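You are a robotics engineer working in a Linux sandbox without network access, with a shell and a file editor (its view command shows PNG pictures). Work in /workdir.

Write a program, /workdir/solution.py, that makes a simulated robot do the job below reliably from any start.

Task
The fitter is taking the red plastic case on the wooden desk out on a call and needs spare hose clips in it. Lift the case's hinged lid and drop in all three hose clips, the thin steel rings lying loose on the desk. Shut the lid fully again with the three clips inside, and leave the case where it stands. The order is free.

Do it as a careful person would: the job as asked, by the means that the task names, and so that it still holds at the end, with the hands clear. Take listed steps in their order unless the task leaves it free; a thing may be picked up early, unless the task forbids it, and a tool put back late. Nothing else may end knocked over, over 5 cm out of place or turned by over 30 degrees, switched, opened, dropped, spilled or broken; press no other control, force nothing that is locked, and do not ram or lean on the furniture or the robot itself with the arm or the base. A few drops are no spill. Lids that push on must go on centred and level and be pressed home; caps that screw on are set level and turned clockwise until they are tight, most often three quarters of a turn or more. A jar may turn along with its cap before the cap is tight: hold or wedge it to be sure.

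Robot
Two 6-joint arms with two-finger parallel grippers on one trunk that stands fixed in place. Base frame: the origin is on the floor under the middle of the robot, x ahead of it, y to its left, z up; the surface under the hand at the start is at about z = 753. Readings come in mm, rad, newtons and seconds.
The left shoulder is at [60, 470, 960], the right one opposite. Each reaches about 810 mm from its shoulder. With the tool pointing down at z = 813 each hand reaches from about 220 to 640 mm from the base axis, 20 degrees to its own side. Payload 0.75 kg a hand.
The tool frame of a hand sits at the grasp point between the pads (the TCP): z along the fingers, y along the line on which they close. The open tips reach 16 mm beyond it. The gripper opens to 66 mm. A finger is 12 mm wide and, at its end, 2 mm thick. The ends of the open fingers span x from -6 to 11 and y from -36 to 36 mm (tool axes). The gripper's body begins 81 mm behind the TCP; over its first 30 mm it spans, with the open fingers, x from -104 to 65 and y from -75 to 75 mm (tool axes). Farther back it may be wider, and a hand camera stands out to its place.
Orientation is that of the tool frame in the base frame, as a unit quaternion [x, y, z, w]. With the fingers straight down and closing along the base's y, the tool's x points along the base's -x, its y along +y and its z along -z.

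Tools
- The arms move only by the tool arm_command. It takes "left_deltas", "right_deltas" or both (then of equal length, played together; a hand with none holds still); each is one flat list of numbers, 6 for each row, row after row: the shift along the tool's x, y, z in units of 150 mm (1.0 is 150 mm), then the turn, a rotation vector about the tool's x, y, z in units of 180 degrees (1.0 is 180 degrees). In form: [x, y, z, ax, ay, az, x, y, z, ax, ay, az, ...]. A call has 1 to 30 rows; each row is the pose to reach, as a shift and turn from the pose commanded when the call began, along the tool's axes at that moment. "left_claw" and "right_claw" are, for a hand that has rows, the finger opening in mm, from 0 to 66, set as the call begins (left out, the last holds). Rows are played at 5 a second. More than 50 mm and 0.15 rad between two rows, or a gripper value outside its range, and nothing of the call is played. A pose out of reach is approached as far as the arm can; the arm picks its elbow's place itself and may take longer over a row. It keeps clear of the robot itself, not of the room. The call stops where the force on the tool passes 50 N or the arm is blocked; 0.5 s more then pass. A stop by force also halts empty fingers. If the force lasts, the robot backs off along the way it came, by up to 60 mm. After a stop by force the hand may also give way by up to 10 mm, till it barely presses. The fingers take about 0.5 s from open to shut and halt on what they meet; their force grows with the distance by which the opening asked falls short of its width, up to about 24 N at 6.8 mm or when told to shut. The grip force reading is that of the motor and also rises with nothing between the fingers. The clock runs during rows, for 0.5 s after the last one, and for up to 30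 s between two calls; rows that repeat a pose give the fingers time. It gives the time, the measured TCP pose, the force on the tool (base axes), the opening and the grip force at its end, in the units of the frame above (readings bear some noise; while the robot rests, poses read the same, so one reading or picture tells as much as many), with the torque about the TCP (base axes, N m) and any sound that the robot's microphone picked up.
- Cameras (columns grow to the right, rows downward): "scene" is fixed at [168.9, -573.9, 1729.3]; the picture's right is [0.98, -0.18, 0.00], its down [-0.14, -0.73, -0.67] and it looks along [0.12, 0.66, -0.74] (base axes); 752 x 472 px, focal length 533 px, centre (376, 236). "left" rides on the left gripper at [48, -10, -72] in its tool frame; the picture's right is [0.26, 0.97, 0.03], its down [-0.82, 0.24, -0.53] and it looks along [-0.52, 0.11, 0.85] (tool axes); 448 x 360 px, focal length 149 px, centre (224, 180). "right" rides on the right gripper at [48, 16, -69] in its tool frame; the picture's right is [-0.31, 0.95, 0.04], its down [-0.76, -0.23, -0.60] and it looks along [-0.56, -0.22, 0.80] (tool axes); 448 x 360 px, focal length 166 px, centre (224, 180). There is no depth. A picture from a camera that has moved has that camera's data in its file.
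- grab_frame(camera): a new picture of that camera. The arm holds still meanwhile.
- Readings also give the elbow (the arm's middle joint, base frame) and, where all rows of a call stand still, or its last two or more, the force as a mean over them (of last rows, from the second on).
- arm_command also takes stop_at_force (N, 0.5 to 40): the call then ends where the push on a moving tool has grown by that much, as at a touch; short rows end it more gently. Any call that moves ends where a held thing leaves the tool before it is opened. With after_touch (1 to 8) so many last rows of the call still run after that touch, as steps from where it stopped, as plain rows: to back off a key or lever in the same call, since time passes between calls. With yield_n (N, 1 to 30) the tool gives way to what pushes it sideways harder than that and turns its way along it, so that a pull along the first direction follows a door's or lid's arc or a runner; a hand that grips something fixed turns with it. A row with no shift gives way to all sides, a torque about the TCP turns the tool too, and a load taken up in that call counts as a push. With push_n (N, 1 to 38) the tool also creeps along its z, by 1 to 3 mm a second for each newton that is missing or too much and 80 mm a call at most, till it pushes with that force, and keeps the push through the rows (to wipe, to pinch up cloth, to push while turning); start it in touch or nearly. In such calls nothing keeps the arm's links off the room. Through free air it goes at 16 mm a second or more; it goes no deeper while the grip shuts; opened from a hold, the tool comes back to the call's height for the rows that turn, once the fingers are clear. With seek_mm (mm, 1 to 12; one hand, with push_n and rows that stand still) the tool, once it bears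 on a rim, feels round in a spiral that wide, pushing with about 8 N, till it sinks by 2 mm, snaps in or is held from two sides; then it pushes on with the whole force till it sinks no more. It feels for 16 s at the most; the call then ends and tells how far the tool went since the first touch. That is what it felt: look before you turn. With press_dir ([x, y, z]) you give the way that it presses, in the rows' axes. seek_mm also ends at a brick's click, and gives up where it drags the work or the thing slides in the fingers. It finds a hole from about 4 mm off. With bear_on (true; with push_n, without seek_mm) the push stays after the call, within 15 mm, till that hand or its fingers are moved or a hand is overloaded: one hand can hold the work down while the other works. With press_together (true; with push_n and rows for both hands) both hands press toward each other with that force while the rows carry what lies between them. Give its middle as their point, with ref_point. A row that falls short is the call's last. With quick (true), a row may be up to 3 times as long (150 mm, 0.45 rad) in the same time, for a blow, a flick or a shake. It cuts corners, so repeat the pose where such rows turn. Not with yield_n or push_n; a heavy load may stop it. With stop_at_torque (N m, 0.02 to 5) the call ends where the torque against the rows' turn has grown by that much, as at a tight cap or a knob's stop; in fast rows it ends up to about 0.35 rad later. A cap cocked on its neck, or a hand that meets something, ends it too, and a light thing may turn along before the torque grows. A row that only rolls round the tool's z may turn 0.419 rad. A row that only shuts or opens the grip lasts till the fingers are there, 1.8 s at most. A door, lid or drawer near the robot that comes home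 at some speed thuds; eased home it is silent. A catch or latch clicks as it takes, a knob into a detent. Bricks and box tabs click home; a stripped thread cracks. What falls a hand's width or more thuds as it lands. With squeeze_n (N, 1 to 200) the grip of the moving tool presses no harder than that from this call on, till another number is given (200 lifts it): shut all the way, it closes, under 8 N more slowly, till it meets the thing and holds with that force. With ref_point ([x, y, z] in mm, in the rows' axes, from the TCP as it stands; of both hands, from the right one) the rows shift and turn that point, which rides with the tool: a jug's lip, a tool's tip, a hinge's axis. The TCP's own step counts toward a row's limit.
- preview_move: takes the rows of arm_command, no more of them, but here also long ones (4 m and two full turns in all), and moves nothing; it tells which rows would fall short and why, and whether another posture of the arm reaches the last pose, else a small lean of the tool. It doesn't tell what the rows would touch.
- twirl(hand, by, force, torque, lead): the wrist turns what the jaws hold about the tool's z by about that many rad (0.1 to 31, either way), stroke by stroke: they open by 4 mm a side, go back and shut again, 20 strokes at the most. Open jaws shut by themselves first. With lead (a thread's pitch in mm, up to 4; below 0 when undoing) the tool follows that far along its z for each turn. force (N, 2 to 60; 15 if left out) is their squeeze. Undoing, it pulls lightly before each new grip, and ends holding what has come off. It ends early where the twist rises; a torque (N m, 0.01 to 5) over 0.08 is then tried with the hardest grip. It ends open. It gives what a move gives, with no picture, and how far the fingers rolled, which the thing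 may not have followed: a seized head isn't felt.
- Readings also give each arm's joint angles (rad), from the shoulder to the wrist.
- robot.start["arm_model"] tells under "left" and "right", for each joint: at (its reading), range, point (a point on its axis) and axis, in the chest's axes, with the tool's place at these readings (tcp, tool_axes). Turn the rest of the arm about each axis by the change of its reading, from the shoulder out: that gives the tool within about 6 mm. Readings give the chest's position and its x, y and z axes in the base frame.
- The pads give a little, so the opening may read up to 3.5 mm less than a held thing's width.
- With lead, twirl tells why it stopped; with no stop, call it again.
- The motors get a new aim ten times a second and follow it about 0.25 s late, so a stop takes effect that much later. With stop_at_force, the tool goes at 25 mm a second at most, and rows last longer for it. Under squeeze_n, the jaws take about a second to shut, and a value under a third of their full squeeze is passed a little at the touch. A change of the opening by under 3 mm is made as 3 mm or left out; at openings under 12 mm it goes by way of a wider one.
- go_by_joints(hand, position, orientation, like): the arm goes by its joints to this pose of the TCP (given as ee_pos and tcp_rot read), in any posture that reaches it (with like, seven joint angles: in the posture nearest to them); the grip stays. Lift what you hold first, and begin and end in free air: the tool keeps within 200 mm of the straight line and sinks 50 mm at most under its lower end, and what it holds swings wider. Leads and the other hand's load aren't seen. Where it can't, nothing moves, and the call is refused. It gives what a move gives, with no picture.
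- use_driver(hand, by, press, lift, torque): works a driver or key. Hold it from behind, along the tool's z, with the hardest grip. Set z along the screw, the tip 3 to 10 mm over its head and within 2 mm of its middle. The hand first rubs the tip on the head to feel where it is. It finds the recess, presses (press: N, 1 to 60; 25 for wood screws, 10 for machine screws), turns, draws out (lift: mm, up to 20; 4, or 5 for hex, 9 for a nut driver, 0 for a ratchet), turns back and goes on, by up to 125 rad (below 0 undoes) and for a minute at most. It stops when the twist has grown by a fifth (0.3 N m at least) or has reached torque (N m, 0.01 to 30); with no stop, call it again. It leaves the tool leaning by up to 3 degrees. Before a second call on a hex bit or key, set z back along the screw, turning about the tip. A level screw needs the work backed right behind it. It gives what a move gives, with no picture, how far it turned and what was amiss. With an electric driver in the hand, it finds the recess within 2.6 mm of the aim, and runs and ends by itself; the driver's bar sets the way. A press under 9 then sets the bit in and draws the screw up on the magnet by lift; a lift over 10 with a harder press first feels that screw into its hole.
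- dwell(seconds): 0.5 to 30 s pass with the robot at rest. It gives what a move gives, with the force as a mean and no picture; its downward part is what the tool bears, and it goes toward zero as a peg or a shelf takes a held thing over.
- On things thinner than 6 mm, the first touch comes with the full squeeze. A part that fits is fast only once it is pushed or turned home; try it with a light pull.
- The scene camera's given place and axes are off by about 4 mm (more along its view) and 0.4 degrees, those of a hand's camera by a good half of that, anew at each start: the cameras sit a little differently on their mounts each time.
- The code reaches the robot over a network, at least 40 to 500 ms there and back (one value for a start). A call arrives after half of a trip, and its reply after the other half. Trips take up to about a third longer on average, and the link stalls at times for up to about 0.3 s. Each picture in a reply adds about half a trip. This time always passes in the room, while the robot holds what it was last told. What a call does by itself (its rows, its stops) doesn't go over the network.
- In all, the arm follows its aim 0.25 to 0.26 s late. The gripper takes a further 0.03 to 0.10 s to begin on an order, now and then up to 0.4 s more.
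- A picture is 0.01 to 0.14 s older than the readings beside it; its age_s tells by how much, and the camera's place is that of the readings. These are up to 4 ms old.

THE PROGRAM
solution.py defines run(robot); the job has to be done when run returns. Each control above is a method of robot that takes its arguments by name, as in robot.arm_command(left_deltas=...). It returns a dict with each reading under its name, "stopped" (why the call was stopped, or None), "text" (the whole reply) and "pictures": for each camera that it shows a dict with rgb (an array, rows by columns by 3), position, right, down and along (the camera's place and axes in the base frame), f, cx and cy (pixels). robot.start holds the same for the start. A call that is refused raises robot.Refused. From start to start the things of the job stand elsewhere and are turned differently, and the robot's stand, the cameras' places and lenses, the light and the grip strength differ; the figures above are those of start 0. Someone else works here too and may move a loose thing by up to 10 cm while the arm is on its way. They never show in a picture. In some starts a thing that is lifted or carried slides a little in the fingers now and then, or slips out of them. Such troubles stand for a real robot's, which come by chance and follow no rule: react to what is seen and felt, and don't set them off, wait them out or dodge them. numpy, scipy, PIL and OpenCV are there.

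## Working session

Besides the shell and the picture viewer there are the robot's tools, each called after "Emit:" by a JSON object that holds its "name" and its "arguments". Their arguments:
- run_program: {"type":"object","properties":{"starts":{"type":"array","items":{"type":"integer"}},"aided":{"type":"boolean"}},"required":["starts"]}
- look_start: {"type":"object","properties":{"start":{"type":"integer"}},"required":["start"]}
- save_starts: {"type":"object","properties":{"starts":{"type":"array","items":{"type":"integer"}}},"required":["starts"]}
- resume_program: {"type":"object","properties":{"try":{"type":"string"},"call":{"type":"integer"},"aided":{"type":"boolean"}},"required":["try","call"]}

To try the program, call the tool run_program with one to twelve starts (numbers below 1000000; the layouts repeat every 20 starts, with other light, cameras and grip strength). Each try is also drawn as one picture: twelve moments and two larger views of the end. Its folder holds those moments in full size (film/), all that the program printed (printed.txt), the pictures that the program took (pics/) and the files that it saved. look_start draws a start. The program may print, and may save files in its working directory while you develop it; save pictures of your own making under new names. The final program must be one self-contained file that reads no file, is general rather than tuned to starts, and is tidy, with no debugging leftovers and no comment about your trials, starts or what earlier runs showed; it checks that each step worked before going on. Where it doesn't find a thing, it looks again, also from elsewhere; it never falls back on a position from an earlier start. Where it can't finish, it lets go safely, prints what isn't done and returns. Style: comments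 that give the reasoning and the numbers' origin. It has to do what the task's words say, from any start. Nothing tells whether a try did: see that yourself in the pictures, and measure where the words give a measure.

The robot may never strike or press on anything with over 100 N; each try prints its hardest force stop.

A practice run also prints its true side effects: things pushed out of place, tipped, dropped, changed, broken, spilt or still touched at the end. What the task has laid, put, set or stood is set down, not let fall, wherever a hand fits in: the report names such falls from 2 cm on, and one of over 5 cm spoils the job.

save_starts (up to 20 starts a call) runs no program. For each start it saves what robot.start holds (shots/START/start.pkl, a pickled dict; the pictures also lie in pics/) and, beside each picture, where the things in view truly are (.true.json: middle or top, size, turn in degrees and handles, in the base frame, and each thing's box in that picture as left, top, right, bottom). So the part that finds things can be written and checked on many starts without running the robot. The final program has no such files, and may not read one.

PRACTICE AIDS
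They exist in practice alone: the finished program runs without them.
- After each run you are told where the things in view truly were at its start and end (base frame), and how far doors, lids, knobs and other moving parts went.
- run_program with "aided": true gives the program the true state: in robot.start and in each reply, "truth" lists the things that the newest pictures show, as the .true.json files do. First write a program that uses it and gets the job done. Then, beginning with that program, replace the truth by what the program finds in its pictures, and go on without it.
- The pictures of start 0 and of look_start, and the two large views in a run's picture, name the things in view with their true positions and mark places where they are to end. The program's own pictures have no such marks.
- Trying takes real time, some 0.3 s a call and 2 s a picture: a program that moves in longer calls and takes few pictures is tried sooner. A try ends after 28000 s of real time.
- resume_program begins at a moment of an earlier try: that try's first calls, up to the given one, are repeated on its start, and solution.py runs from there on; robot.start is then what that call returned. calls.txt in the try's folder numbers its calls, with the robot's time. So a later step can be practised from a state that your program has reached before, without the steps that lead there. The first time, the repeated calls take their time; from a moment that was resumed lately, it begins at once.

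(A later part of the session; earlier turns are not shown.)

```bash
cd /workdir && ls && wc -l src/*.py && cat src/a_geom.py src/b_case.py src/c_ring.py
```

```text
dev
pics
runs
shots
solution.py
src
start0
  112 src/a_geom.py
  202 src/b_case.py
   71 src/c_ring.py
  191 src/d_arm.py
  174 src/e_room.py
  232 src/f_lid.py
  223 src/g_clip.py
   53 src/h_job.py
 1258 total
import contextlib
import copy
import itertools

import cv2
import numpy as np
from scipy.ndimage import map_coordinates
from scipy.optimize import least_squares, minimize
from scipy.spatial.transform import Rotation

UP = np.array([0.0, 0.0, 1.0])
DESK = 750.0    # the desk's height to within a centimetre; the pictures tell the rest
rad = np.radians


class GiveUp(Exception):
    """A step cannot be done; the message says which."""


# ---------------------------------------------------------------- geometry

def unit(v):
    v = np.asarray(v, float)
    return v / np.linalg.norm(v, axis=-1, keepdims=True)


def turn(vector):
    """Rotation matrix of a rotation vector."""
    return cv2.Rodrigues(np.asarray(vector, float))[0]


def rotvec(matrix):
    return Rotation.from_matrix(matrix).as_rotvec()


def rot_y(angle):
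    return turn([0, angle, 0])


def rot_z(angle):
    return turn([0, 0, angle])


def heading(angle):
    return np.array([np.cos(angle), np.sin(angle), 0.0])


COMPASS = np.array([heading(a) for a in np.arange(72) * np.pi / 36])


def tool_frame(lean_to, lean, yaw):
    """Fingers down with the camera looking towards `yaw`, then swung by `lean`
    so that they point towards the compass direction `lean_to`."""
    return turn(lean * np.cross(heading(lean_to), UP)) @ rot_z(yaw) @ rot_y(np.pi)


def box_corners(xs, ys, zs):
    return np.array([[x, y, z] for x in xs for y in ys for z in zs], float)


class View:
    """A picture with its camera; a hand's view also knows the hand's pose and opening."""

    def __init__(self, picture, hand=None):
        self.rgb = np.asarray(picture["rgb"])[..., :3].astype(np.float32)
        self.origin = np.array(picture["position"], float)
        self.axes = np.column_stack([picture[k] for k in ("right", "down", "along")])
        self.f = picture["f"]
        self.centre = np.array([picture["cx"], picture["cy"]]) - 0.5
        self.tcp, self.tool, self.opening = hand or (None, None, None)

    def moved(self, error):
        """The same view with the hand shifted by error[:3] and turned by error[3:] about the TCP."""
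        other, R = copy.copy(self), turn(error[3:6])
        other.tcp = self.tcp + error[:3]
        other.origin = other.tcp + R @ (self.origin - self.tcp)
        other.axes, other.tool = R @ self.axes, R @ self.tool
        return other

    def project(self, points):
        c = (np.asarray(points) - self.origin) @ self.axes
        return self.centre + self.f * c[..., :2] / np.maximum(c[..., 2:], 1.0)

    def rays(self, pixels):
        d = (np.asarray(pixels, float) - self.centre) / self.f
        return np.concatenate([d, np.ones_like(d[..., :1])], -1) @ self.axes.T

    def on_plane(self, pixels, z):
        d = self.rays(pixels)
        return self.origin + d * (z - self.origin[2]) / np.minimum(d[..., 2:], -1e-3)

    def shows(self, pixels):
        """Which pixels lie in the picture and are not covered by the hand's own fingers."""
        h, w = self.rgb.shape[:2]
        u, v = pixels[..., 0], pixels[..., 1]
        free = (u > 1) & (u < w - 2) & (v > 1) & (v < h - 2)
        if self.tcp is None:
            return free
        eye, d = (self.origin - self.tcp) @ self.tool, self.rays(pixels) @ self.tool
        # A finger is a wedge that ends 16 mm past the TCP and grows towards its root;
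        # each ray is tested where it crosses the finger's near and far face.
        for face in (8.0, -6.0):
            hit = eye + d * (face - eye[0]) / np.minimum(d[..., :1], -1e-3)
            back, out = 20 - hit[..., 2], np.abs(hit[..., 1]) - self.opening / 2
            free &= ~((back > 0) & (out > -5 - 0.08 * back) & (out < 6 + 1.2 * back))
        return free


def sample(image, pixels):
    return map_coordinates(image, [pixels[..., 1], pixels[..., 0]], order=1, mode="nearest")


# ---------------------------------------------------------------- the case

def redness(rgb):
    """About 0 on grey and black, 0.1 to 0.25 on the wood, 0.3 to 0.7 on the red plastic."""
    r, g = rgb[..., 0], rgb[..., 1]
    return (r - g) / (r + g + 30)


class Case:
    """Place, size and lid angle of the case.

    Its own frame starts on the desk under its middle, x towards the hinge, y to the left.
    The lid's frame starts on the hinge.  The proportions are measured off pictures of the
    case and given in case lengths, since only its overall size varies.
    """
    HALF_WIDTH, WALL, RIM, HINGE, LID_TOP, ROUND = 0.324, 0.012, 0.161, 0.166, 0.110, 0.04
    TAB_FRONT, TAB_UNDER, TAB_TOP, TAB_HALF = -1.06, 0.009, 0.037, 0.0875
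    BASE = box_corners((-0.5, 0.5), (-HALF_WIDTH, HALF_WIDTH), (0, RIM))
    TAB = box_corners((TAB_FRONT, -1), (-TAB_HALF, TAB_HALF), (TAB_UNDER, TAB_TOP))
    LABEL = box_corners((-0.79, -0.21), (-0.2025, 0.2025), (LID_TOP,))
    LID = (box_corners((ROUND - 1, -ROUND), (ROUND - HALF_WIDTH, HALF_WIDTH - ROUND),
                       (ROUND, LID_TOP - ROUND))[:, None]
           + ROUND * unit(box_corners(*[(-1, -0.4, 0.4, 1)] * 3))).reshape(-1, 3)

    def __init__(self, values):
        self.values = np.array(values, float)
        self.origin = self.values[:3]
        self.desk, self.yaw, self.length, self.angle = self.values[2:]
        self.axes = rot_z(self.yaw)
        self.hinge = self.base([0.5, 0, self.HINGE])
        self.lid_axes = self.axes @ rot_y(self.angle)

    cue = staticmethod(redness)

    def with_angle(self, angle):
        return Case([*self.values[:5], angle])

    def base(self, points):
        return self.origin + self.length * np.asarray(points, float) @ self.axes.T

    def lid(self, points):
        return self.hinge + self.length * np.asarray(points, float) @ self.lid_axes.T

    def place(self, points, on_lid):
        return np.where(on_lid[:, None], self.lid(points), self.base(points))

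    def outline(self, view):
        """Points where red plastic borders on something else in this view: in their part's frame,
        whether that is the lid, and the picture direction from red to not red."""
        eye = (view.origin - self.hinge) @ self.lid_axes / self.length
        parts = {"base": (self.BASE, False), "lid": (self.LID, True), "tab": (self.TAB, True)}
        if eye[2] > self.LID_TOP + 0.03:
            parts["label"] = (self.LABEL, True)
        hulls = {}
        for name, (corners, on_lid) in parts.items():
            px = view.project(self.lid(corners) if on_lid else self.base(corners))
            order = cv2.convexHull(px.astype(np.float32), returnPoints=False)[:, 0]
            hulls[name] = corners[order], px[order]

        def covered(name, px):
            a = hulls[name][1]
            e, d = np.roll(a, -1, 0) - a, px[:, None] - a
            return (e[:, 0] * d[..., 1] - e[:, 1] * d[..., 0] >= 0).all(1)

        found = []
        for name, (corners, px) in hulls.items():
            on_lid, dark = parts[name][1], name in ("tab", "label")
            if name == "tab" and eye[0] > -0.98:
                continue
            for i in range(len(px)):
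                edge = px[i] - px[i - 1]
                n = min(int(np.linalg.norm(edge) / (2 if name == "tab" else 5)), 40)
                if n == 0:
                    continue
                t = (np.arange(n)[:, None] + 0.5) / n
                points = corners[i - 1] + t * (corners[i] - corners[i - 1])
                normal = unit([edge[1], -edge[0]])
                beyond = view.project(self.lid(points) if on_lid else self.base(points)) + 2 * normal
                red = covered("base", beyond) | covered("lid", beyond)
                keep = red if dark else ~red & ~covered("tab", beyond - 3 * normal)
                found += [(p, on_lid, -normal if dark else normal) for p in points[keep]]
        # Close up, the rims that face a hand's camera border on the dark gap under a low lid.
        eye = (view.origin - self.origin) @ self.axes / self.length - [0, 0, self.RIM]
        for axis, sign in ((0, -1), (1, -1), (1, 1)) if view.tcp is not None and self.angle < 0.2 else ():
            half = np.array([0.5, self.HALF_WIDTH])
            if sign * eye[axis] - half[axis] > max(0.55 * eye[2], 0.05):
                points = np.full((24, 3), self.RIM)
                points[:, axis] = sign * (half[axis] - self.WALL * (eye[2] > 0))
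                points[:, 1 - axis] = half[1 - axis] * np.linspace(-0.93, 0.93 - 0.7 * axis, 24)
                px = view.project(self.base(points))
                normal = unit((px[-1] - px[0])[::-1] * [1, -1])
                normal *= np.sign(normal @ (view.project(self.base(points[12]) + UP) - px[12]))
                found += [(p, False, normal) for p in points[~covered("tab", px)]]
        return tuple(np.array(column) for column in zip(*found))


class Dies:
    """The nine steel dies in the case: landmarks for a camera too close to see the case's edges."""
    GRID = box_corners((-0.312, 0, 0.312), (-0.194, 0, 0.194), (0,))
    TOP, RADIUS = 19.0, 19.0

    def __init__(self, case, radius=RADIUS):
        self.middles, self.radius = case.base(self.GRID) + self.TOP * UP, radius

    @staticmethod
    def cue(rgb):
        return -redness(rgb)

    def place(self, directions, which):
        return self.middles[which] + self.radius * directions

    def outline(self, view):
        directions, which = np.tile(COMPASS[::4], (9, 1)), np.repeat(np.arange(9), 18)
        rim = self.place(directions, which)
        along = view.project(rim + np.cross(UP, directions)) - view.project(rim)
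        return directions, which, unit(along[:, ::-1] * [-1, 1])


def fit_outline(model, values, spread, searches=(12, 7, 4, 2.5)):
    """Fit model(values) -> (thing, view) so that the thing's outline lies where its cue drops off.

    `spread` is how far each value is expected to be off, `searches` how many pixels to either side
    each round looks.  Returns the values and the share of the outline that lies on a true edge.
    """
    prior = values = np.array(values, float)
    spread = np.array(spread, float)
    thing, view = model(values)
    cue = cv2.GaussianBlur(thing.cue(view.rgb), (0, 0), 0.8)
    share = 0.0
    for search in searches:
        thing, view = model(values)
        points, parts, normals = thing.outline(view)
        px = view.project(thing.place(points, parts))
        steps = np.arange(-search - 1, search + 1.1, 0.5)
        lines = px[:, None] + steps[:, None] * normals[:, None]
        profile, free = sample(cue, lines), view.shows(lines)
        drop = (profile[:, :-4] - profile[:, 4:]) * (free[:, :-4] & free[:, 4:])
        best = np.argmax(drop * (1 - 0.5 * (steps[2:-2] / search) ** 2), axis=1)
        near = np.abs(np.arange(drop.shape[1]) - best[:, None]) <= 3
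        # Redness picks the edge; the plain colour step places it without a bias to the dark side.
        colour = np.stack([sample(view.rgb[..., k], lines) for k in range(3)], -1)
        weight = (((colour[:, 1:-3] - colour[:, 3:-1]) ** 2).sum(-1) + 1) * near
        offset = (weight * steps[2:-2]).sum(1) / weight.sum(1)
        seen = view.shows(px)
        good = seen & (drop[np.arange(len(px)), best] > 0.04)
        if good.sum() < 20:
            return values, 0.0
        target = px + offset[:, None] * normals

        def misses(x):
            t, v = model(prior + x * spread)
            return ((v.project(t.place(points[good], parts[good])) - target[good]) * normals[good]).sum(1)

        def cost(x):
            # Cauchy loss; neighbouring points err together, so each counts for half.
            m, scale = misses(x), search / 4
            return np.r_[0.5 * scale * np.sign(m) * np.sqrt(np.log1p((m / scale) ** 2)), x]

        x = least_squares(cost, (values - prior) / spread, max_nfev=15).x
        values = prior + x * spread
        share = (np.abs(misses(x)) < 1.5).sum() / seen.sum()
    return values, share


def find_case(view):
    """The case in a scene picture, or None: its label is a large hole in a patch of red."""
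    red = cv2.GaussianBlur(redness(view.rgb), (0, 0), 1.2)
    guesses = []
    for level in 0.03 * 1.25 ** np.arange(13):
        contours, tree = cv2.findContours((red > level).astype(np.uint8), cv2.RETR_CCOMP,
                                          cv2.CHAIN_APPROX_NONE)
        for contour, links in zip(contours, tree[0] if contours else []):
            if links[3] < 0 or len(contour) < 80:
                continue
            xy = view.on_plane(contour[:, 0], DESK + 100)[:, :2].astype(np.float32)
            middle, (a, b), degrees = cv2.minAreaRect(xy)
            if not (160 < max(a, b) < 260 and 110 < min(a, b) < 185
                    and cv2.contourArea(xy) > 0.75 * a * b):
                continue
            # The tab is on the end that faces the robot.
            yaw = (rad(degrees + (0 if a > b else 90)) + np.pi / 2) % np.pi - np.pi / 2
            if all(np.hypot(*(np.array(middle) - g[:2])) > 20 for g in guesses):
                guesses.append([*middle, DESK, yaw, min(a, b) / 0.405])
    fits = [fit_outline(lambda v: (Case(v), view), [*guess, rad(angle)], [30, 30, 4, 0.2, 25, 0.2])
            for guess in guesses for angle in (0, 8, 18)]
    values, share = max(fits, key=lambda fit: fit[1], default=(None, 0))
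    return Case(values) if share > 0.55 else None


def follow_case(view, case):
    """The known case in a later scene picture, wherever its lid stands, or None."""
    def fit(shift, angle):
        start = case.with_angle(angle).values + [*shift, 0, 0, 0, 0]
        return fit_outline(lambda v: (Case(v), view), start, [20, 20, 0.1, 0.1, 0.1, 0.1])

    values, share = max((fit((0, 0), a) for a in [case.angle, *rad(np.arange(0, 61, 10))]), key=lambda f: f[1])
    if share < 0.55:    # someone may have moved it, by up to 10 cm
        shifts = itertools.product(range(-90, 91, 36), repeat=2)
        values, share = max((fit(shift, case.angle) for shift in shifts), key=lambda f: f[1])
    return Case(values) if share > 0.5 else None


# ---------------------------------------------------------------- the clips in a picture

CLIP_HEIGHT = 11.0      # the band is 10 to 12 mm wide; the rings' radii run from 14 to 27 mm


class Ring:
    """A clip's top rim, as seen from the point `eye`."""

    def __init__(self, eye, centre, radius, score):
        self.eye, self.centre, self.radius, self.score = eye, centre, radius, score

    def ranged(self, farther):
        """This ring at its true distance and size, which follow from how much it has grown in the
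        picture since a look from farther away."""
        now, then = ((ring.centre - ring.eye) / ring.radius for ring in (self, farther))
        step = self.eye - farther.eye
        radius = np.clip(step @ step / (step @ (then - now)), 0.8 * self.radius, 1.25 * self.radius)
        return Ring(self.eye, self.eye + radius * now, radius, self.score)


def find_rings(view, middle, reach, least=0.5):
    """Rings whose top rim is level with `middle` and within `reach` (x, y) of it, best first.

    The picture is laid flat on that level.  A rim is a line that is bluer and brighter than the wood
    or the dark wall beside it.  The score tells how well such a line follows the whole circle:
    clips get 0.6 to 0.95, wood grain, print and corners up to 0.45.
    """
    cell = float(np.clip(0.6 * np.linalg.norm(middle - view.origin) / view.f, 0.5, 1.2))
    xs, ys = (np.arange(-r - 33, r + 33, cell) for r in reach)
    ground = middle + np.stack([*np.meshgrid(xs, ys), np.zeros((len(ys), len(xs)))], -1)
    px = view.project(ground).astype(np.float32)
    steel = np.log(view.rgb[..., 2] + 0.4 * view.rgb[..., 1] + 25)
    flat = cv2.GaussianBlur(cv2.remap(steel, px, None, cv2.INTER_CUBIC), (0, 0), 1.6)
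    xx, xy, yy = (cv2.Sobel(flat, -1, *order) for order in ((2, 0), (1, 1), (0, 2)))
    strength = np.sqrt(xx ** 2 + 2 * xy ** 2 + yy ** 2 + 0.05 ** 2)     # 0.05 is about the pictures' grain
    ridge = -np.array([xx, xy, yy]) * view.shows(px) / strength

    def across(u, v):
        return np.array([u * u, 2 * u * v, v * v]) / (u * u + v * v + 1e-9)

    radii, matches = np.arange(11.5, 33, cell), []
    for r in radii / cell:
        u, v = np.meshgrid(*[np.arange(-int(r) - 3, int(r) + 4)] * 2)
        band = np.exp(-(np.hypot(u, v) - r) ** 2)
        matches.append(sum(cv2.filter2D(part, -1, kernel)
                           for part, kernel in zip(ridge, across(u, v) * band / band.sum())))
    best, size = np.max(matches, 0), radii[np.argmax(matches, 0)]
    best[(np.abs(ground - middle)[..., :2] > reach).any(-1)] = 0

    def evidence(circle):
        cells = circle[:2] + circle[2] * COMPASS[:, :2]
        return sum(sample(part, cells) * k for part, k in zip(ridge, across(*COMPASS.T[:2])))

    rings = []
    while best.max() > 0.35:
        row, column = np.unravel_index(best.argmax(), best.shape)
        circle = np.array([column, row, size[row, column] / cell])
        cv2.circle(best, (int(column), int(row)), int(circle[2] + 10 / cell), 0, -1)
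        inside, rim, outside = (view.project(ground[row, column] + r * COMPASS)
                                for r in size[row, column] * np.array([0.35, 1, 1]) + [0, 0, 14])
        score = (np.maximum(evidence(circle), 0) ** 3).mean() / max(view.shows(rim).mean(), 0.65)
        # Unlike a mug or a disc, a ring has the same hue inside as outside.
        tint = [np.log((np.median(sample(c, inside)) + 15) / (np.median(sample(c, outside)) + 15))
                for c in view.rgb.transpose(2, 0, 1)]
        if score > least and np.ptp(tint) < 0.3:
            x, y, r = cell * minimize(lambda c: -evidence(c).mean(), circle, method="Nelder-Mead",
                                      options={"initial_simplex": circle + np.eye(4, 3) / 2, "xatol": 0.02}).x
            rings.append(Ring(view.origin, ground[0, 0] + [x, y, 0], r, score))
    return sorted(rings, key=lambda ring: -ring.score)
```

```bash
cd /workdir && cat src/d_arm.py src/e_room.py
```

```text
# ---------------------------------------------------------------- the arms

class Fingertips:
    """The dark outline of the open fingertips in their own hand's picture."""
    # Corners in the tool frame, with y counted from the pad; averaged over many pictures.
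    CORNERS = np.array([[13.8, 10.1, -9], [8.4, -0.1, 16], [-2.1, -0.1, 16], [-10.8, 2.3, -9]])

    def __init__(self, p, R, opening):
        edges = np.linspace(self.CORNERS[:-1], self.CORNERS[1:], 14, axis=1)[:, 2:-1] + [0, opening / 2, 0]
        self.edges = p + np.vstack([edges, edges[:, ::-1] * [1, -1, 1]]) @ R.T

    @staticmethod
    def cue(rgb):
        return -0.3 * np.log(rgb.sum(-1) + 60)

    @staticmethod
    def place(points, _):
        return points

    def outline(self, view):
        along = np.diff(view.project(self.edges), axis=1).reshape(-1, 2)
        return self.edges[:, :-1].reshape(-1, 3), np.zeros(len(along)), unit(along[:, ::-1] * [-1, 1])


class Arm:
    """One arm: its kinematics, and moves that make up for the friction in its joints."""
    UPPER, FORE, HAND = 305.9, 300.0, 200.0     # link lengths, as in the robot's arm_model

    def __init__(self, robot, readings, name):
        self.robot, self.readings, self.name = robot, readings, name
        self.side = 1 if name == "left" else -1
        self.shoulder = np.array([60.0, 470.0 * self.side, 960.0])
        self.rest = (self.p, self.R)    # where it waits, out of the way
        self.aim = (self.p, self.R)     # the pose last commanded; the rows of a call count from it
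        self.trim = np.zeros((2, 6))    # how this arm's friction differs from lead_range's figures
        self.camera_shift = np.zeros(3)  # true minus given place of the camera, in the tool frame
        self.error = np.zeros(6)        # true minus read pose of the hand, as its camera last showed

    @property
    def p(self):
        return np.array(self.readings[self.name + "_ee_pos"], float)

    @property
    def R(self):
        return Rotation.from_quat(self.readings[self.name + "_tcp_rot"]).as_matrix()

    @property
    def true_pose(self):
        return self.p + self.error[:3], turn(self.error[3:]) @ self.R

    @property
    def opening(self):
        return self.readings[self.name + "_opening"]

    @property
    def force(self):
        return np.array(self.readings[self.name + "_wrist_force"], float)

    def joints(self, p, R):
        """Waist, shoulder, elbow, forearm roll, wrist pitch and wrist roll, elbow up, zero = upright."""
        x, y, z = p - self.HAND * R[:, 2] - self.shoulder
        a, b = self.UPPER, self.FORE
        d = np.clip(np.sqrt(x * x + y * y + z * z), 50, a + b - 1)
        waist, slope = np.arctan2(y, x), np.arctan2(np.hypot(x, y), z)
        upper = slope - np.arccos((a * a + d * d - b * b) / (2 * a * d))
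        fore = slope + np.arccos((b * b + d * d - a * a) / (2 * b * d))
        M = (rot_z(waist) @ rot_y(fore)).T @ R
        return np.array([waist, upper, fore - upper, np.arctan2(M[1, 2], M[0, 2]),
                         np.arccos(np.clip(M[2, 2], -1, 1)), np.arctan2(M[2, 1], -M[2, 0])])

    def pose(self, q):
        upper = rot_z(q[0]) @ rot_y(q[1])
        fore = upper @ rot_y(q[2])
        R = fore @ rot_z(q[3]) @ rot_y(q[4]) @ rot_z(q[5])
        return self.shoulder + self.UPPER * upper[:, 2] + self.FORE * fore[:, 2] + self.HAND * R[:, 2], R

    def elbow_and_wrist(self, p, R):
        q = self.joints(p, R)
        return self.shoulder + self.UPPER * (rot_z(q[0]) @ rot_y(q[1]))[:, 2], p - self.HAND * R[:, 2]

    def bearing(self, point):
        return np.arctan2(point[1] - self.shoulder[1], point[0] - self.shoulder[0])

    def can_take(self, p, R, slack=0.0):
        """Whether a pose keeps 15 mm short of the straight arm, and off the joints' limits and the
        straight, singular wrist.  Plans are made without slack; a slack of 1 uses most of that reserve."""
        stretch, q = np.linalg.norm(p - self.HAND * R[:, 2] - self.shoulder), self.joints(p, R)
        return (170 < stretch < 591 + 12 * slack and 0.35 - 0.2 * slack < q[4] < 2.05 + 0.12 * slack
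                and max(abs(q[3]), abs(q[5])) < 2.9 + 0.12 * slack)

    def way_to_rest(self, p, R):
        """The poses that a jump between this pose and the rest pose passes."""
        return [self.pose(q) for q in np.linspace(self.joints(p, R), self.joints(*self.rest), 12)[1:-3]]

    def lead_range(self, q):
        """How far (rad) each joint's command has to be ahead for it to move back or forth.
        Measured in free air; the shoulder's share grows with the weight that it lifts."""
        out = ((self.pose(q)[0] - self.shoulder) @ heading(q[0]) - 400) / 1000
        return self.trim + [[-0.003, -0.028 - 0.1 * out, -0.010, -0.002, -0.004, -0.004],
                            [0.003, 0.004 - 0.03 * out, 0.006, 0.002, 0.005, 0.004]]

    def as_read(self, p, R):
        """What the readings will show when the hand is truly at this pose."""
        return p - self.error[:3], turn(-self.error[3:]) @ R

    def go(self, poses, **options):
        self.move([self.as_read(*pose) for pose in poses], **options)

    def move(self, poses, claw=None, step=30.0):
        """Make the readings go through the poses on straight lines, `step` mm a row."""
        q = self.joints(self.p, self.R)
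        lead = np.clip(self.joints(*self.aim) - q, *self.lead_range(q))
        commands = []
        for pose in subdivide([(self.p, self.R), *poses], step, step / 300):
            change = self.joints(*pose) - q
            if not self.can_take(*pose, slack=1) or np.abs(change).max() > 1:
                raise GiveUp(f"the {self.name} arm cannot follow its path")
            q = q + change
            limits = self.lead_range(q)
            lead = np.clip(lead + 10 * change, *limits)
            commands.append(self.pose(q + lead))
        commands = subdivide([self.aim, *commands], 48, 0.14)
        commands.append(commands[-1])
        for first in range(0, len(commands), 30):
            self.send(commands[first:first + 30], claw)
        # A joint that was driven to the end and still missed has more or less friction than thought.
        miss = (q - self.joints(self.p, self.R)) * [0.4, 0.7, 0.5, 0.3, 0.3, 0.3]
        self.trim = np.clip(self.trim + (lead == limits) * miss, -TRIM_LIMIT, TRIM_LIMIT)

    def push(self, shifts, step, claw=None):
        """Shift the command itself, for work in contact: a millimetre that the hand does not
        follow is about 1.2 N."""
        p, R = self.aim
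        return self.send(subdivide([(p, R), *[(p + s, R) for s in np.cumsum(shifts, 0)]], step, 1), claw)

    def send(self, commands, claw=None):
        p0, R0 = self.aim
        rows = [np.r_[R0.T @ (p - p0) / 150, rotvec(R0.T @ R) / np.pi] for p, R in commands]
        call = {self.name + "_deltas": np.concatenate(rows).tolist()}
        if claw is not None:
            call[self.name + "_claw"] = float(claw)
        reply = self.robot.arm_command(**call)
        self.readings.update(reply)
        self.aim = commands[-1]
        if reply["stopped"] or "out of reach" in reply["text"]:
            self.aim = (self.p, self.R)
            raise GiveUp(f"the {self.name} arm was held up")
        return reply["text"]

    def jump(self, p, R):
        """Swing through free air by the joints."""
        q, flip = self.joints(p, R), -self.side
        offset = np.arctan2(60, 300)    # the elbow sits 60 mm beside the upper arm's own axis
        like = [flip * q[0], q[1] - offset, 0, q[2] + offset, flip * q[3], q[4], flip * q[5]]
        reply = self.robot.go_by_joints(hand=self.name, position=list(map(float, p)), like=list(map(float, like)),
                                        orientation=Rotation.from_matrix(R).as_quat().tolist())
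        self.readings.update(reply)
        self.aim = (self.p, self.R) if reply["stopped"] else (np.array(p, float), R)

    def grip(self, opening):
        self.send([self.aim] * 5, opening)

    def look(self):
        """A view from the hand.  The camera's given place is off by up to 8 mm, so the first
        picture that shows the open fingertips well is used to set it right."""
        picture = self.robot.grab_frame(camera=self.name)["pictures"][self.name]
        hand = self.p, self.R, self.opening

        def shifted(shift):
            return {**picture, "position": picture["position"] + self.R @ shift}

        if not self.camera_shift.any() and self.opening > 60:
            tips = Fingertips(*hand)
            shift, share = fit_outline(lambda s: (tips, View(shifted(s))), np.zeros(3), [3, 3, 3])
            self.camera_shift = shift * (share > 0.85)
        return View(shifted(self.camera_shift), hand)


TRIM_LIMIT = np.array([0.003, 0.014, 0.007, 0.002, 0.004, 0.004])


def subdivide(poses, step, angle):
    """Poses along straight lines through the given ones, leaving out the first."""
    out = []
    for (pa, Ra), (pb, Rb) in zip(poses, poses[1:]):
        w = rotvec(Rb @ Ra.T)
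        n = int(max(np.linalg.norm(pb - pa) / step, np.linalg.norm(w) / angle)) + 1
        out += [(pa + (pb - pa) * i / n, turn(w * i / n) @ Ra) for i in range(1, n + 1)]
    return out


# ---------------------------------------------------------------- clearance

TIP = np.array([3.0, 0.0, 16.0])    # the middle of the finger ends, in the tool frame
CAMERA = np.array([47.0, 0.0, -70.0])   # about where the hands' cameras sit


def finger_points(opening, sides=(-1, 1)):
    """The fingers' edges, measured off side views: wedges that flare by about 20 degrees."""
    return np.array([[2 + x * (6.5 + 0.31 * s), y * (opening / 2 + outer * (2 + 0.36 * s)), 16 - s]
                     for s in np.arange(0, 66, 4) for x in (-1, 1) for y in sides for outer in (0, 1)])


BODY_POINTS = np.vstack([
    box_corners((-19, 19), np.linspace(-75, 75, 7), (-78,)),                  # rail
    box_corners((-25, 0, 25), np.linspace(-75, 75, 7), (-104,)),
    box_corners((40, 59), (-24, 0, 24), (-62, -82)),                          # hand camera
    box_corners((-113, -90, -65), (-24, 24), (-92, -115, -140)),              # housing opposite
    [[30 * np.cos(a), 30 * np.sin(a), z] for a in np.arange(8) * np.pi / 4
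     for z in np.linspace(-230, -130, 6)]])                                   # motor and wrist


def box_distance(points, origin, axes, low, high):
    """Distance of the nearest point from a box, negative inside it."""
    local = (points - origin) @ axes
    out = np.maximum(np.asarray(low) - local, local - np.asarray(high))
    return (np.linalg.norm(np.maximum(out, 0), axis=1) + np.minimum(out.max(1), 0)).min()


def lid_distance(points, case):
    L, r = case.length, case.ROUND
    slab = box_distance(points, case.hinge, case.lid_axes, L * np.array([r - 1, r - case.HALF_WIDTH, r]),
                        L * np.array([-r, case.HALF_WIDTH - r, case.LID_TOP - r])) - r * L
    return min(slab, box_distance(points, case.hinge, case.lid_axes, L * case.TAB[0], L * case.TAB[-1]))


def base_distance(points, case):
    return box_distance(points, case.origin, case.axes, case.length * case.BASE[0], case.length * case.BASE[-1])


def wall_distance(points, case):
    """Like base_distance, for points in or over the open case."""
    x, y, z = ((points - case.origin) @ case.axes / case.length).T
    inward = np.minimum(0.5 - np.abs(x), case.HALF_WIDTH - np.abs(y)) - case.WALL
    return case.length * np.maximum(inward, z - case.RIM).min()


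def clearance(arm, p, R, case, slack=0.0):
    """Room in mm round the hand's body and the forearm; very negative if the arm cannot take the pose."""
    if not arm.can_take(p, R, slack):
        return -1000.0
    body = p + BODY_POINTS @ R.T
    forearm = np.linspace(*arm.elbow_and_wrist(p, R), 10)
    # The robot's own platform, triangulated in scene pictures, reaches to x = 190 and z = 850.
    platform = box_distance(body, 0, np.eye(3), (-200, -600, 805), (190, 600, 850))
    # A mug and books stand along the back of the desk, so plans that stay away from there are better.
    clutter = min(box_distance(body, case.desk * UP, np.eye(3), (600, 320, 0), (1000, 800, 105)),
                  box_distance(body, case.desk * UP, np.eye(3), (735, -200, 0), (1000, 800, 80)))
    return min(platform, 16 + max(clutter, 0), body[:, 2].min() - case.desk, base_distance(body, case),
               lid_distance(body, case), lid_distance(forearm, case) - 38)


def air(arm, p, R, case):
    """Like clearance, for a hand on its way whose fingers are not to touch anything either."""
    fingers = p + finger_points(66) @ R.T
    return min(clearance(arm, p, R, case, 9), base_distance(fingers, case), lid_distance(fingers, case))


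def path_room(arm, poses, case):
    return min(clearance(arm, p, R, case) for p, R in [poses[0], *subdivide(poses, 35, 0.3)])


def best_plan(plans, room, least, complaint):
    """Of (cost, plan) pairs, the plan with most room less its cost.  Room beyond 30 mm, which
    covers the hand's error, earns nothing."""
    best, merit = None, -np.inf
    for cost, plan in sorted(plans, key=lambda pair: pair[0]):
        if 30 - cost <= merit:
            break
        free = min(room(plan), 30)
        if free >= least and free - cost > merit:
            best, merit = plan, free - cost
    if best is None:
        raise GiveUp(complaint)
    return best


def choose_rest(arm, eye):
    """A pose high over the arm's own side of the desk in which it hides the least of the desk's
    middle from the scene camera at `eye`."""
    sight_lines = unit(box_corners(np.linspace(300, 720, 8), np.linspace(-160, 240, 8), (DESK, DESK + 90)) - eye)

    def hidden(pose):
        p, R = pose
        joints = [arm.shoulder, *arm.elbow_and_wrist(p, R), p + R @ [-80, 0, -115], p]
        links = np.linspace(joints[:-1], joints[1:], 8).reshape(-1, 1, 3) - eye
        # The links are up to 55 mm thick from their axes; a few per cent hidden do no harm.
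        return max((np.linalg.norm(np.cross(links, sight_lines), axis=-1).min(0) < 55).mean(), 0.03)

    poses = [(arm.shoulder + out * heading(arm.side * rad(waist)) + up * UP, tool_frame(0, 0, arm.side * rad(waist)))
             for waist, out, up in ((0, 240, 200), (0, 260, 40), (25, 260, 40), (25, 400, 40), (45, 400, 40))]
    return min(poses, key=hidden)


def retreat(arm, case):
    """Back off along the fingers and go to the rest pose, by the way that keeps farthest from the case."""
    p, R = arm.true_pose

    def risk(way):
        poses = way + arm.way_to_rest(*way[-1])
        return sum(max(45 - air(arm, *pose, case), 0) ** 2 for pose in poses) + len(way)

    ways = []
    for back, rise, aside in itertools.product((60, 30, 0), (0, 60, 130), (0, 80, 160)):
        corners = p + np.cumsum([[0, 0, 0], -back * R[:, 2], rise * UP, [0, aside * arm.side, 0]], 0)
        way = subdivide([(corner, R) for corner in corners], 31, 1)
        if all(arm.can_take(*arm.as_read(*pose), slack=1) for pose in way):
            ways.append(way)
    if ways:
        arm.go(min(ways, key=risk), step=40)
    arm.jump(*arm.rest)
    if arm.opening < 60:
        arm.grip(66)
    arm.error = np.zeros(6)


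def sight(arm, case, doubt=0.02):
    """Look at the case with a hand's camera.  This gives the hand's error against the case, and
    the case with the lid's angle as seen; `doubt` (rad) is how far that may be off beforehand."""
    view = arm.look()

    def fit(error, angle, spread, searches):
        return fit_outline(lambda v: (case.with_angle(v[6]), view.moved(v)), [*error, angle],
                           [*HAND_DOUBT, spread], searches)

    angles = {max(case.angle + k * 2.5 * doubt, 0) for k in (-1, 0, 1)}
    fits = [fit(arm.error, angle, doubt, searches) for angle in angles
            for searches in ((25, 14, 7, 4, 2.5), (8, 4, 2.5))]
    values, share = max(fits, key=lambda f: f[1] - 0.012 * abs(f[0][6] - case.angle) / doubt)
    if share < 0.6:
        raise GiveUp("the case is not where it was seen before")
    if values[6] < LATCHED:
        values = np.r_[fit(values[:6], 0, 0.001, (8, 4, 2.5))[0][:6], 0]
    arm.error = values[:6]
    return case.with_angle(values[6])


HAND_DOUBT = [10, 10, 10, 0.07, 0.07, 0.07]     # the readings are off by some mm and 2 to 6 degrees


def sight_dies(arm, view, case):
    """Get the hand's error from a view into the open case.  False if the dies are not where they should be."""
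    fits = [fit_outline(lambda v: (Dies(case, v[6]), view.moved(v)),
                        [*(arm.error + [x, y, 0, 0, 0, 0]), Dies.RADIUS], [*HAND_DOUBT, 1])
            for x in (0, -18, 18) for y in (0, -18, 18)]
    values, share = max(fits, key=lambda f: f[1] - np.linalg.norm(f[0][:3] - arm.error[:3]) / 200)
    if share > 0.55:
        arm.error = values[:6]
    return share > 0.55


def scene_view(arms):
    return View(arms[0].robot.grab_frame(camera="scene")["pictures"]["scene"])


def start_over(arms, case, opening=66.0):
    """Let go, take the hands away, and see how the case and its lid stand now."""
    for arm in arms:
        if np.linalg.norm(arm.p - arm.rest[0]) > 30:
            with contextlib.suppress(GiveUp):
                arm.grip(np.clip(arm.opening, opening, 66))
            retreat(arm, case)
    return follow_case(scene_view(arms), case) or case
```

```bash
cd /workdir && cat src/f_lid.py src/h_job.py dev/wrap.py dev/full.py dev/mk.sh
```

```text
# ---------------------------------------------------------------- the lid

LATCHED = rad(1.7)      # a latched lid stands under 0.3 degrees, a free one rests on its catch at over 2.5


class Fork:
    """An open hand that lies on its side and comes at the lid from the arm's own side, one finger
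    under it and one over it.  It never clamps the lid, so the hand's errors do not drag the case."""

    def __init__(self, arm, skew, lean):
        self.arm, self.skew, self.lean = arm, rad(skew), rad(lean)
        self.edge = [-0.86, arm.side * Case.HALF_WIDTH, 0]      # about 5 cm from the front corner

    def pose(self, case, spot, below, depth):
        """The lower pad `below` a spot of the lid, with its end `depth` mm past it."""
        side = self.arm.side
        R = case.lid_axes @ tool_frame(-side * self.skew, self.lean, side * (np.pi / 2 - self.skew))
        return case.lid(spot) - below * case.lid_axes[:, 2] - R @ [0, side * 33, TIP[2] - depth], R

    def at_tab(self, case, below=0.0):
        return self.pose(case, [case.TAB_FRONT + 0.012, self.arm.side * case.TAB_HALF, case.TAB_UNDER], below, 16)

    def at_edge(self, case, below=0.0, out=0.0, depth=25.0):
        p, R = self.pose(case, self.edge, below, depth)
        return p - out * self.inward(case), R

    def inward(self, case):
        return -self.arm.side * case.axes[:, 1]

    def room(self, case, pose):
        p, R = pose
        return min(clearance(self.arm, p, R, case), 12, base_distance(p + finger_points(66) @ R.T, case) + 6,
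                   lid_distance(p + finger_points(66, [-self.arm.side]) @ R.T, case) + 4)


def plan_tab(arm, case):
    """The fork that has most room at the tab; a flatter one pushes the case aside less."""
    def merit(fork):
        raised = case.with_angle(rad(7))
        return min(fork.room(case, fork.at_tab(case, 10)), fork.room(raised, fork.at_tab(raised))) + 6 * fork.lean

    fork = max((Fork(arm, skew, lean) for skew in range(50, 81, 5) for lean in range(60, 86, 5)), key=merit)
    if merit(fork) < 6 * fork.lean:
        raise GiveUp("the lid's tab is out of reach")
    return fork


def plan_swing(arms, case, tops):
    """A fork on the lid's side edge that can follow it up to one of the angles `tops`, and that angle.
    At a lean of 75 degrees the lower finger's back is about level, so it can also bear on the rim."""
    plans = []
    for fork in (Fork(arm, skew, 75) for arm in arms for skew in (60, 70, 80, 100, 110)):
        for top in tops:
            stations = [case.with_angle(a) for a in np.linspace(rad(5), top, 8)]
            room = min(fork.room(case.with_angle(0), fork.at_edge(case.with_angle(0), depth=0)) + 6,
                       *[fork.room(c, fork.at_edge(c)) for c in stations])
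            if room > 2 and all(fork.arm.can_take(*fork.at_edge(c, out=90), slack=0.5) for c in stations):
                slack = -np.linalg.norm(case.hinge - fork.arm.shoulder) / 100
                plans.append((np.degrees(top) - 8 * abs(fork.skew - rad(78)) + room / 2 + slack, fork, top))
    if not plans:
        raise GiveUp("the lid's edge is out of reach")
    return max(plans, key=lambda plan: plan[0])[1:]


def pull_tab(fork, case):
    """Slip a finger under the tab and pull up with about the 13 N that lift the case's front."""
    arm = fork.arm
    p, R = fork.at_tab(case, 10)
    arm.jump(p - 90 * R[:, 2] + 200 * UP, R)
    arm.move([(p - 90 * R[:, 2] + 60 * UP, R)], claw=66)
    for back, above in ((45, 12), (22, 3)):
        p, R = fork.at_tab(sight(arm, case), 10)
        arm.go([(p - back * R[:, 2] + above * UP, R)], step=15)
    case = sight(arm, case)
    arm.go([fork.at_tab(case, 10), fork.at_tab(case)], step=6)
    arm.push([16 * UP], 4)
    for _ in range(3):
        if arm.force[2] > -25:      # 12 to 15 N of the reading are the shoulder's friction
            arm.push([4 * UP], 4)


def hold_base(fork, case, preload):
    """Slide a fingertip down the lid's side till its edge catches on the base's rim in the 2 mm seam.
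    `preload` is how far (mm) it is commanded into the wall.  True if it caught or the lid is free."""
    arm, inward = fork.arm, fork.inward(case)
    for out, above in ((25, 26), (7, 12)):
        arm.go([fork.at_edge(case, -above, out, depth=0)], step=12)
        if sight(arm, case).angle > LATCHED:
            return True

    def off_seam():
        p, R = arm.true_pose
        corners = p + box_corners((-7, 9), (arm.side * 33,), (TIP[2] + 1,)) @ R.T
        corners -= case.lid(fork.edge)
        return (corners @ inward).max(), corners[:, 2].mean()

    depth, height = off_seam()
    arm.push([(preload - depth) * inward + min(5 - height, 0) * UP, -14 * UP], 1.2)
    return sight(arm, case).angle > LATCHED or off_seam()[1] > -6


def unlatch(edge, tab, case):
    """Get the lid over its catch.  The catch can be stronger than the case is heavy, so one
    hand holds the base down while the other one lifts the tab.  Ends with the tab held up."""
    # The steeper the finger, the better its edge holds; the other finger leaves the lid 11 mm to rise.
    lean = np.degrees(np.arcsin(((case.LID_TOP + case.HINGE - case.RIM) * case.length + 11) / 66))
    pawl = max((Fork(edge.arm, skew, lean) for skew in (80, 90, 70, 100, 60)),
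               key=lambda fork: min(fork.room(case, fork.at_edge(case, depth=0)), 2))
    pull_tab(tab, case)
    for preload in (7, 9, 11):
        case = sight(edge.arm, case)
        if case.angle < LATCHED:
            if hold_base(pawl, case, preload):
                # Closing raises the lower finger without the shoulder's friction nearing the force limit.
                tab.arm.grip(40)
                case = sight(edge.arm, case)
                for opening in (28, 18, 18):
                    if case.angle < LATCHED and edge.arm.force[2] < 29:
                        edge.arm.push([-6 * UP - edge.inward(case)], 2)
                        tab.arm.grip(opening)
                        case = sight(edge.arm, case)
            edge.arm.go([pawl.at_edge(case, -8, 8, depth=0), pawl.at_edge(case, -25, 60, depth=0)], step=10)
            case = sight(edge.arm, case.with_angle(case.angle + 0.02))
        if case.angle > LATCHED:
            return case
        tab.arm.grip(66)
    raise GiveUp("the lid's catch did not let go")


def beside_lid(fork, case, doubt):
    """Bring the fork next to the lid's edge and look."""
    p, R = fork.at_edge(case, -50 * (case.angle < 0.3), out=100)
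    fork.arm.jump(p + max(1000 - p[2], 0) * UP, R)
    fork.arm.move([(p, R)], claw=66)
    return sight(fork.arm, case, doubt)


def enter_edge(fork, case):
    """Put the fork round the lid's edge, its lower finger midway between rim and lid if these are close."""
    def below():
        return min(0.44 * case.length * case.angle - 4, 9)

    for out in (60, 36):
        fork.arm.go([fork.at_edge(case, below() - 0.3 * (out - 30), out)], step=12)
        case = sight(fork.arm, case)
    fork.arm.go([fork.at_edge(case, below(), 26), fork.at_edge(case, below())], step=6)
    return case


def swing_up(fork, case, angle):
    """Take the lid along its arc.  From 25 degrees on the pad also creeps away from the hinge,
    so that its friction cancels the backward push that would otherwise slide the case."""
    path = []
    for station in (case.with_angle(a) for a in np.linspace(case.angle, angle, 16)[1:]):
        p, R = fork.at_edge(station)
        path.append((p - 26 * max(station.angle - rad(25), 0) * station.lid_axes[:, 0], R))
    fork.arm.go(path, step=14)
    p = path[-1][0] - 10 * station.lid_axes[:, 2]
    fork.arm.go([(p, R), (p - 90 * fork.inward(case), R)], step=12)
    return sight(fork.arm, station)


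def open_lid(arms, case):
    edge, top = plan_swing(arms, case, rad([55, 51, 47]))
    case = beside_lid(edge, case, 0.04)
    helper = None
    if case.angle < rad(4):
        helper = plan_tab(next(arm for arm in arms if arm is not edge.arm), case)
        case = unlatch(edge, helper, case)
    case = enter_edge(edge, case)
    if helper:
        helper.arm.grip(66)
        helper.arm.go([helper.at_tab(case.with_angle(rad(1)), 6)], step=8)
        retreat(helper.arm, case)
    case = swing_up(edge, case, top)
    retreat(edge.arm, case)
    if case.angle < top - rad(8):
        raise GiveUp("the lid did not stay open")
    return case


def lower_lid(arms, case):
    edge = plan_swing(arms, case, [case.angle - rad(2)])[0]
    case = enter_edge(edge, beside_lid(edge, case, 0.03))
    arc = [case.with_angle(a) for a in np.linspace(case.angle, rad(13), 16)[1:]]
    edge.arm.go([edge.at_edge(station, 9) for station in arc], step=14)
    case = sight(edge.arm, arc[-1]).with_angle(rad(3.5))
    edge.arm.go([edge.at_edge(case), edge.at_edge(case, out=45)], step=6)
    retreat(edge.arm, case)
    return case


def press_lid(arms, case):
    """Press the lid's front down with the shut fingertips till the catch clicks."""
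    def pose(arm, R, angle, above=0.0):
        return case.with_angle(angle).lid([-0.88, arm.side * 0.1, case.LID_TOP]) - R @ TIP + above * UP, R

    def room(plan):
        # The command goes up to 50 mm into the lid, and has to be within reach there, too.
        p, R = pose(*plan, 0, -50)
        reach = plan[0].can_take(p + 15 * heading(plan[0].bearing(p)), R)
        return path_room(plan[0], [pose(*plan, 0, 130), pose(*plan, 0)], case.with_angle(0)) if reach else -np.inf

    front = case.lid([-0.88, 0, 0])
    plans = [(lean + 0.02 * abs(twist), (arm, tool_frame(arm.bearing(front), rad(lean), arm.bearing(front) + rad(twist))))
             for arm in arms for lean in range(0, 41, 4) for twist in (0, -45, 45)]
    arm, R = best_plan(plans, room, 15, "the lid's front is out of reach")
    arm.jump(*pose(arm, R, 0, 160))
    arm.go([pose(arm, R, 0, 130)])
    sight(arm, case, 0.04)
    arm.go([pose(arm, R, rad(2.5), 10), pose(arm, R, rad(2.5))], claw=0, step=10)
    clicked = False
    for step in (16, 8, 8, 8, 6, 6):    # the catch takes up to 28 N; some 7 N of the reading are friction
        if not clicked and arm.force[2] < 42:
            clicked = "click" in arm.push([-step * UP], 3)
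    arm.go([pose(arm, R, 0, 60)], step=15)
    retreat(arm, case)
    return clicked


def shut_lid(arms, case):
    if case.angle > rad(12):
        case = lower_lid(arms, case)
    clicked = press_lid(arms, case)
    edge = plan_swing(arms, case, [rad(10)])[0]
    case = beside_lid(edge, case.with_angle(0), 0.02)
    retreat(edge.arm, case)
    if case.angle > LATCHED:
        raise GiveUp("the lid has not latched")
    return case


# ---------------------------------------------------------------- the job

def locate_case(arms):
    """Find the case with the scene camera or, failing that, with a hand's camera from above."""
    case = find_case(scene_view(arms))
    for arm in arms:
        if case is None:
            inward = -arm.side * np.pi / 2
            arm.jump(np.array([430.0, 30 + 150.0 * arm.side, 1100.0]), tool_frame(inward, rad(22), inward))
            case = find_case(arm.look())
            arm.jump(*arm.rest)
    return case


def persist(step, arms, case):
    """Try a step up to three times, each time from a fresh look.  Returns the case and whether it worked."""
    for _ in range(3):
        try:
            return step(arms, case), True
        except GiveUp as trouble:
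            print(f"{trouble}; looking again")
            case = start_over(arms, case)
    return case, False


def do_job(arms):
    """Returns what is left undone."""
    case = locate_case(arms)
    if case is None:
        return ["the case was not found"]
    undone = []
    case, opened = persist(open_lid, arms, case)
    if opened:
        case, stowed = stow_clips(arms, start_over(arms, case))
        if stowed < 3:
            undone.append(f"only {stowed} of the 3 clips are known to be in the case")
    else:
        undone.append("the lid could not be opened, so no clip is in the case")
    if case.angle > LATCHED and not persist(shut_lid, arms, case)[1]:
        undone.append("the lid is not shut")
    return undone


def run(robot):
    readings = dict(robot.start)
    arms = [Arm(robot, readings, name) for name in ("right", "left")]
    eye = np.array(robot.start["pictures"]["scene"]["position"], float)
    for arm in arms:
        arm.rest = choose_rest(arm, eye)
        arm.look()      # sets the camera's place right
        arm.jump(*arm.rest)
    undone = do_job(arms)
    print("Not done: " + "; ".join(undone) if undone else "The three clips are in the case and its lid is shut.")

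import pickle
np.set_printoptions(precision=1, suppress=True, linewidth=170)
class Rec:
    def __init__(s,robot): s.r=robot; s.start=robot.start; s.log=[]; s.Refused=robot.Refused; s.truth=robot.start.get('truth')
    def __getattr__(s,n):
        def f(**kw):
            r=getattr(s.r,n)(**kw); s.log.append((n,kw,r))
            if r.get('truth'): s.truth=r['truth']
            for l in r['text'].split('\n'):
                if not any(l.startswith(k) for k in ('time','left','right','chest','taken','truth')) and l.strip(): print('   >>',len(s.log),l[:200])
            return r
        return f
    def save(s): pickle.dump((s.start,s.log),open('log.pkl','wb'))
def truecase(th):
    l=[t for t in th if 'lid' in t['name']][0]
    H=np.array(l['handles'][0]); P=np.array(l['pivot']); d=P-H
    yaw=np.arctan2(d[1],d[0]); L=np.linalg.norm(d)/1.031
    o=P-heading(yaw)*L/2
    return Case([o[0],o[1],P[2]-0.166*L,yaw,L,np.radians(l['now'])])
G={}
_run=run; _sight=sight; _fit=fit_outline; _look=look_again; _so=start_over
def fit_outline(*a,**k):
    r=_fit(*a,**k); G['sh']=max(G.get('sh',0),r[1]); return r
def note(*a):
    G['f'].write(' '.join(map(str,(len(G['rb'].log),)+a))+'\n'); G['f'].flush()
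def sight(arm,case,*a,**k):
    G['sh']=0; e0=arm.error
    try: c=_sight(arm,case,*a,**k)
    except GiveUp: note('sight failed %.2f'%G['sh']); raise
    finally: G['rb'].log[-1][2]['dbg']=(case.values,e0,arm.error,a)
    note(arm.name[0],'%.2f a%.1f'%(G['sh'],np.degrees(c.angle)),'err',arm.error[:3],np.degrees(arm.error[3:]),'F',np.round(arm.readings['left_wrist_force']),np.round(arm.readings['right_wrist_force']))
    return c
def look_again(pinch,ring,h,reach):
    r=_look(pinch,ring,h,reach); note('ring',h,r.centre,r.centre-ring.centre,'r%.1f/%.1f sc%.2f'%(r.radius,ring.radius,r.score)); return r
def start_over(arms,case,*a):
    G['sh']=0; c=_so(arms,case,*a); note('follow %.2f'%G['sh'],(c.values-case.values)*[1,1,1,57,1,57]); return c
_sd=sight_dies; _ci=count_inside; _fr=find_rings
def sight_dies(arm,view,case):
    G['sh']=0; r=_sd(arm,view,case); note('dies %.2f'%G['sh'],arm.error[:3],np.degrees(arm.error[3:])); G['rb'].log[-1][2]['dies']=(case.values,arm.error); return r
def find_rings(view,mid,reach,*a):
    r=_fr(view,mid,reach,*a)
    if reach[0]>60: note('rings',*['%s r%.0f %.2f;'%(x.centre[:2].round(),x.radius,x.score) for x in r])
    return r
_send=Arm.send
def send(self,*a,**k):
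    try: return _send(self,*a,**k)
    finally: G['rb'].log[-1][2]['aim']=self.aim
Arm.send=send
def run(robot):
    rb=G['rb']=Rec(robot); G['f']=open('notes.txt','w')
    try: _run(rb)
    finally: rb.save()
cd /workdir; cat src/*.py dev/wrap.py $(for f in "$@"; do echo dev/$f.py; done) > solution.py
```

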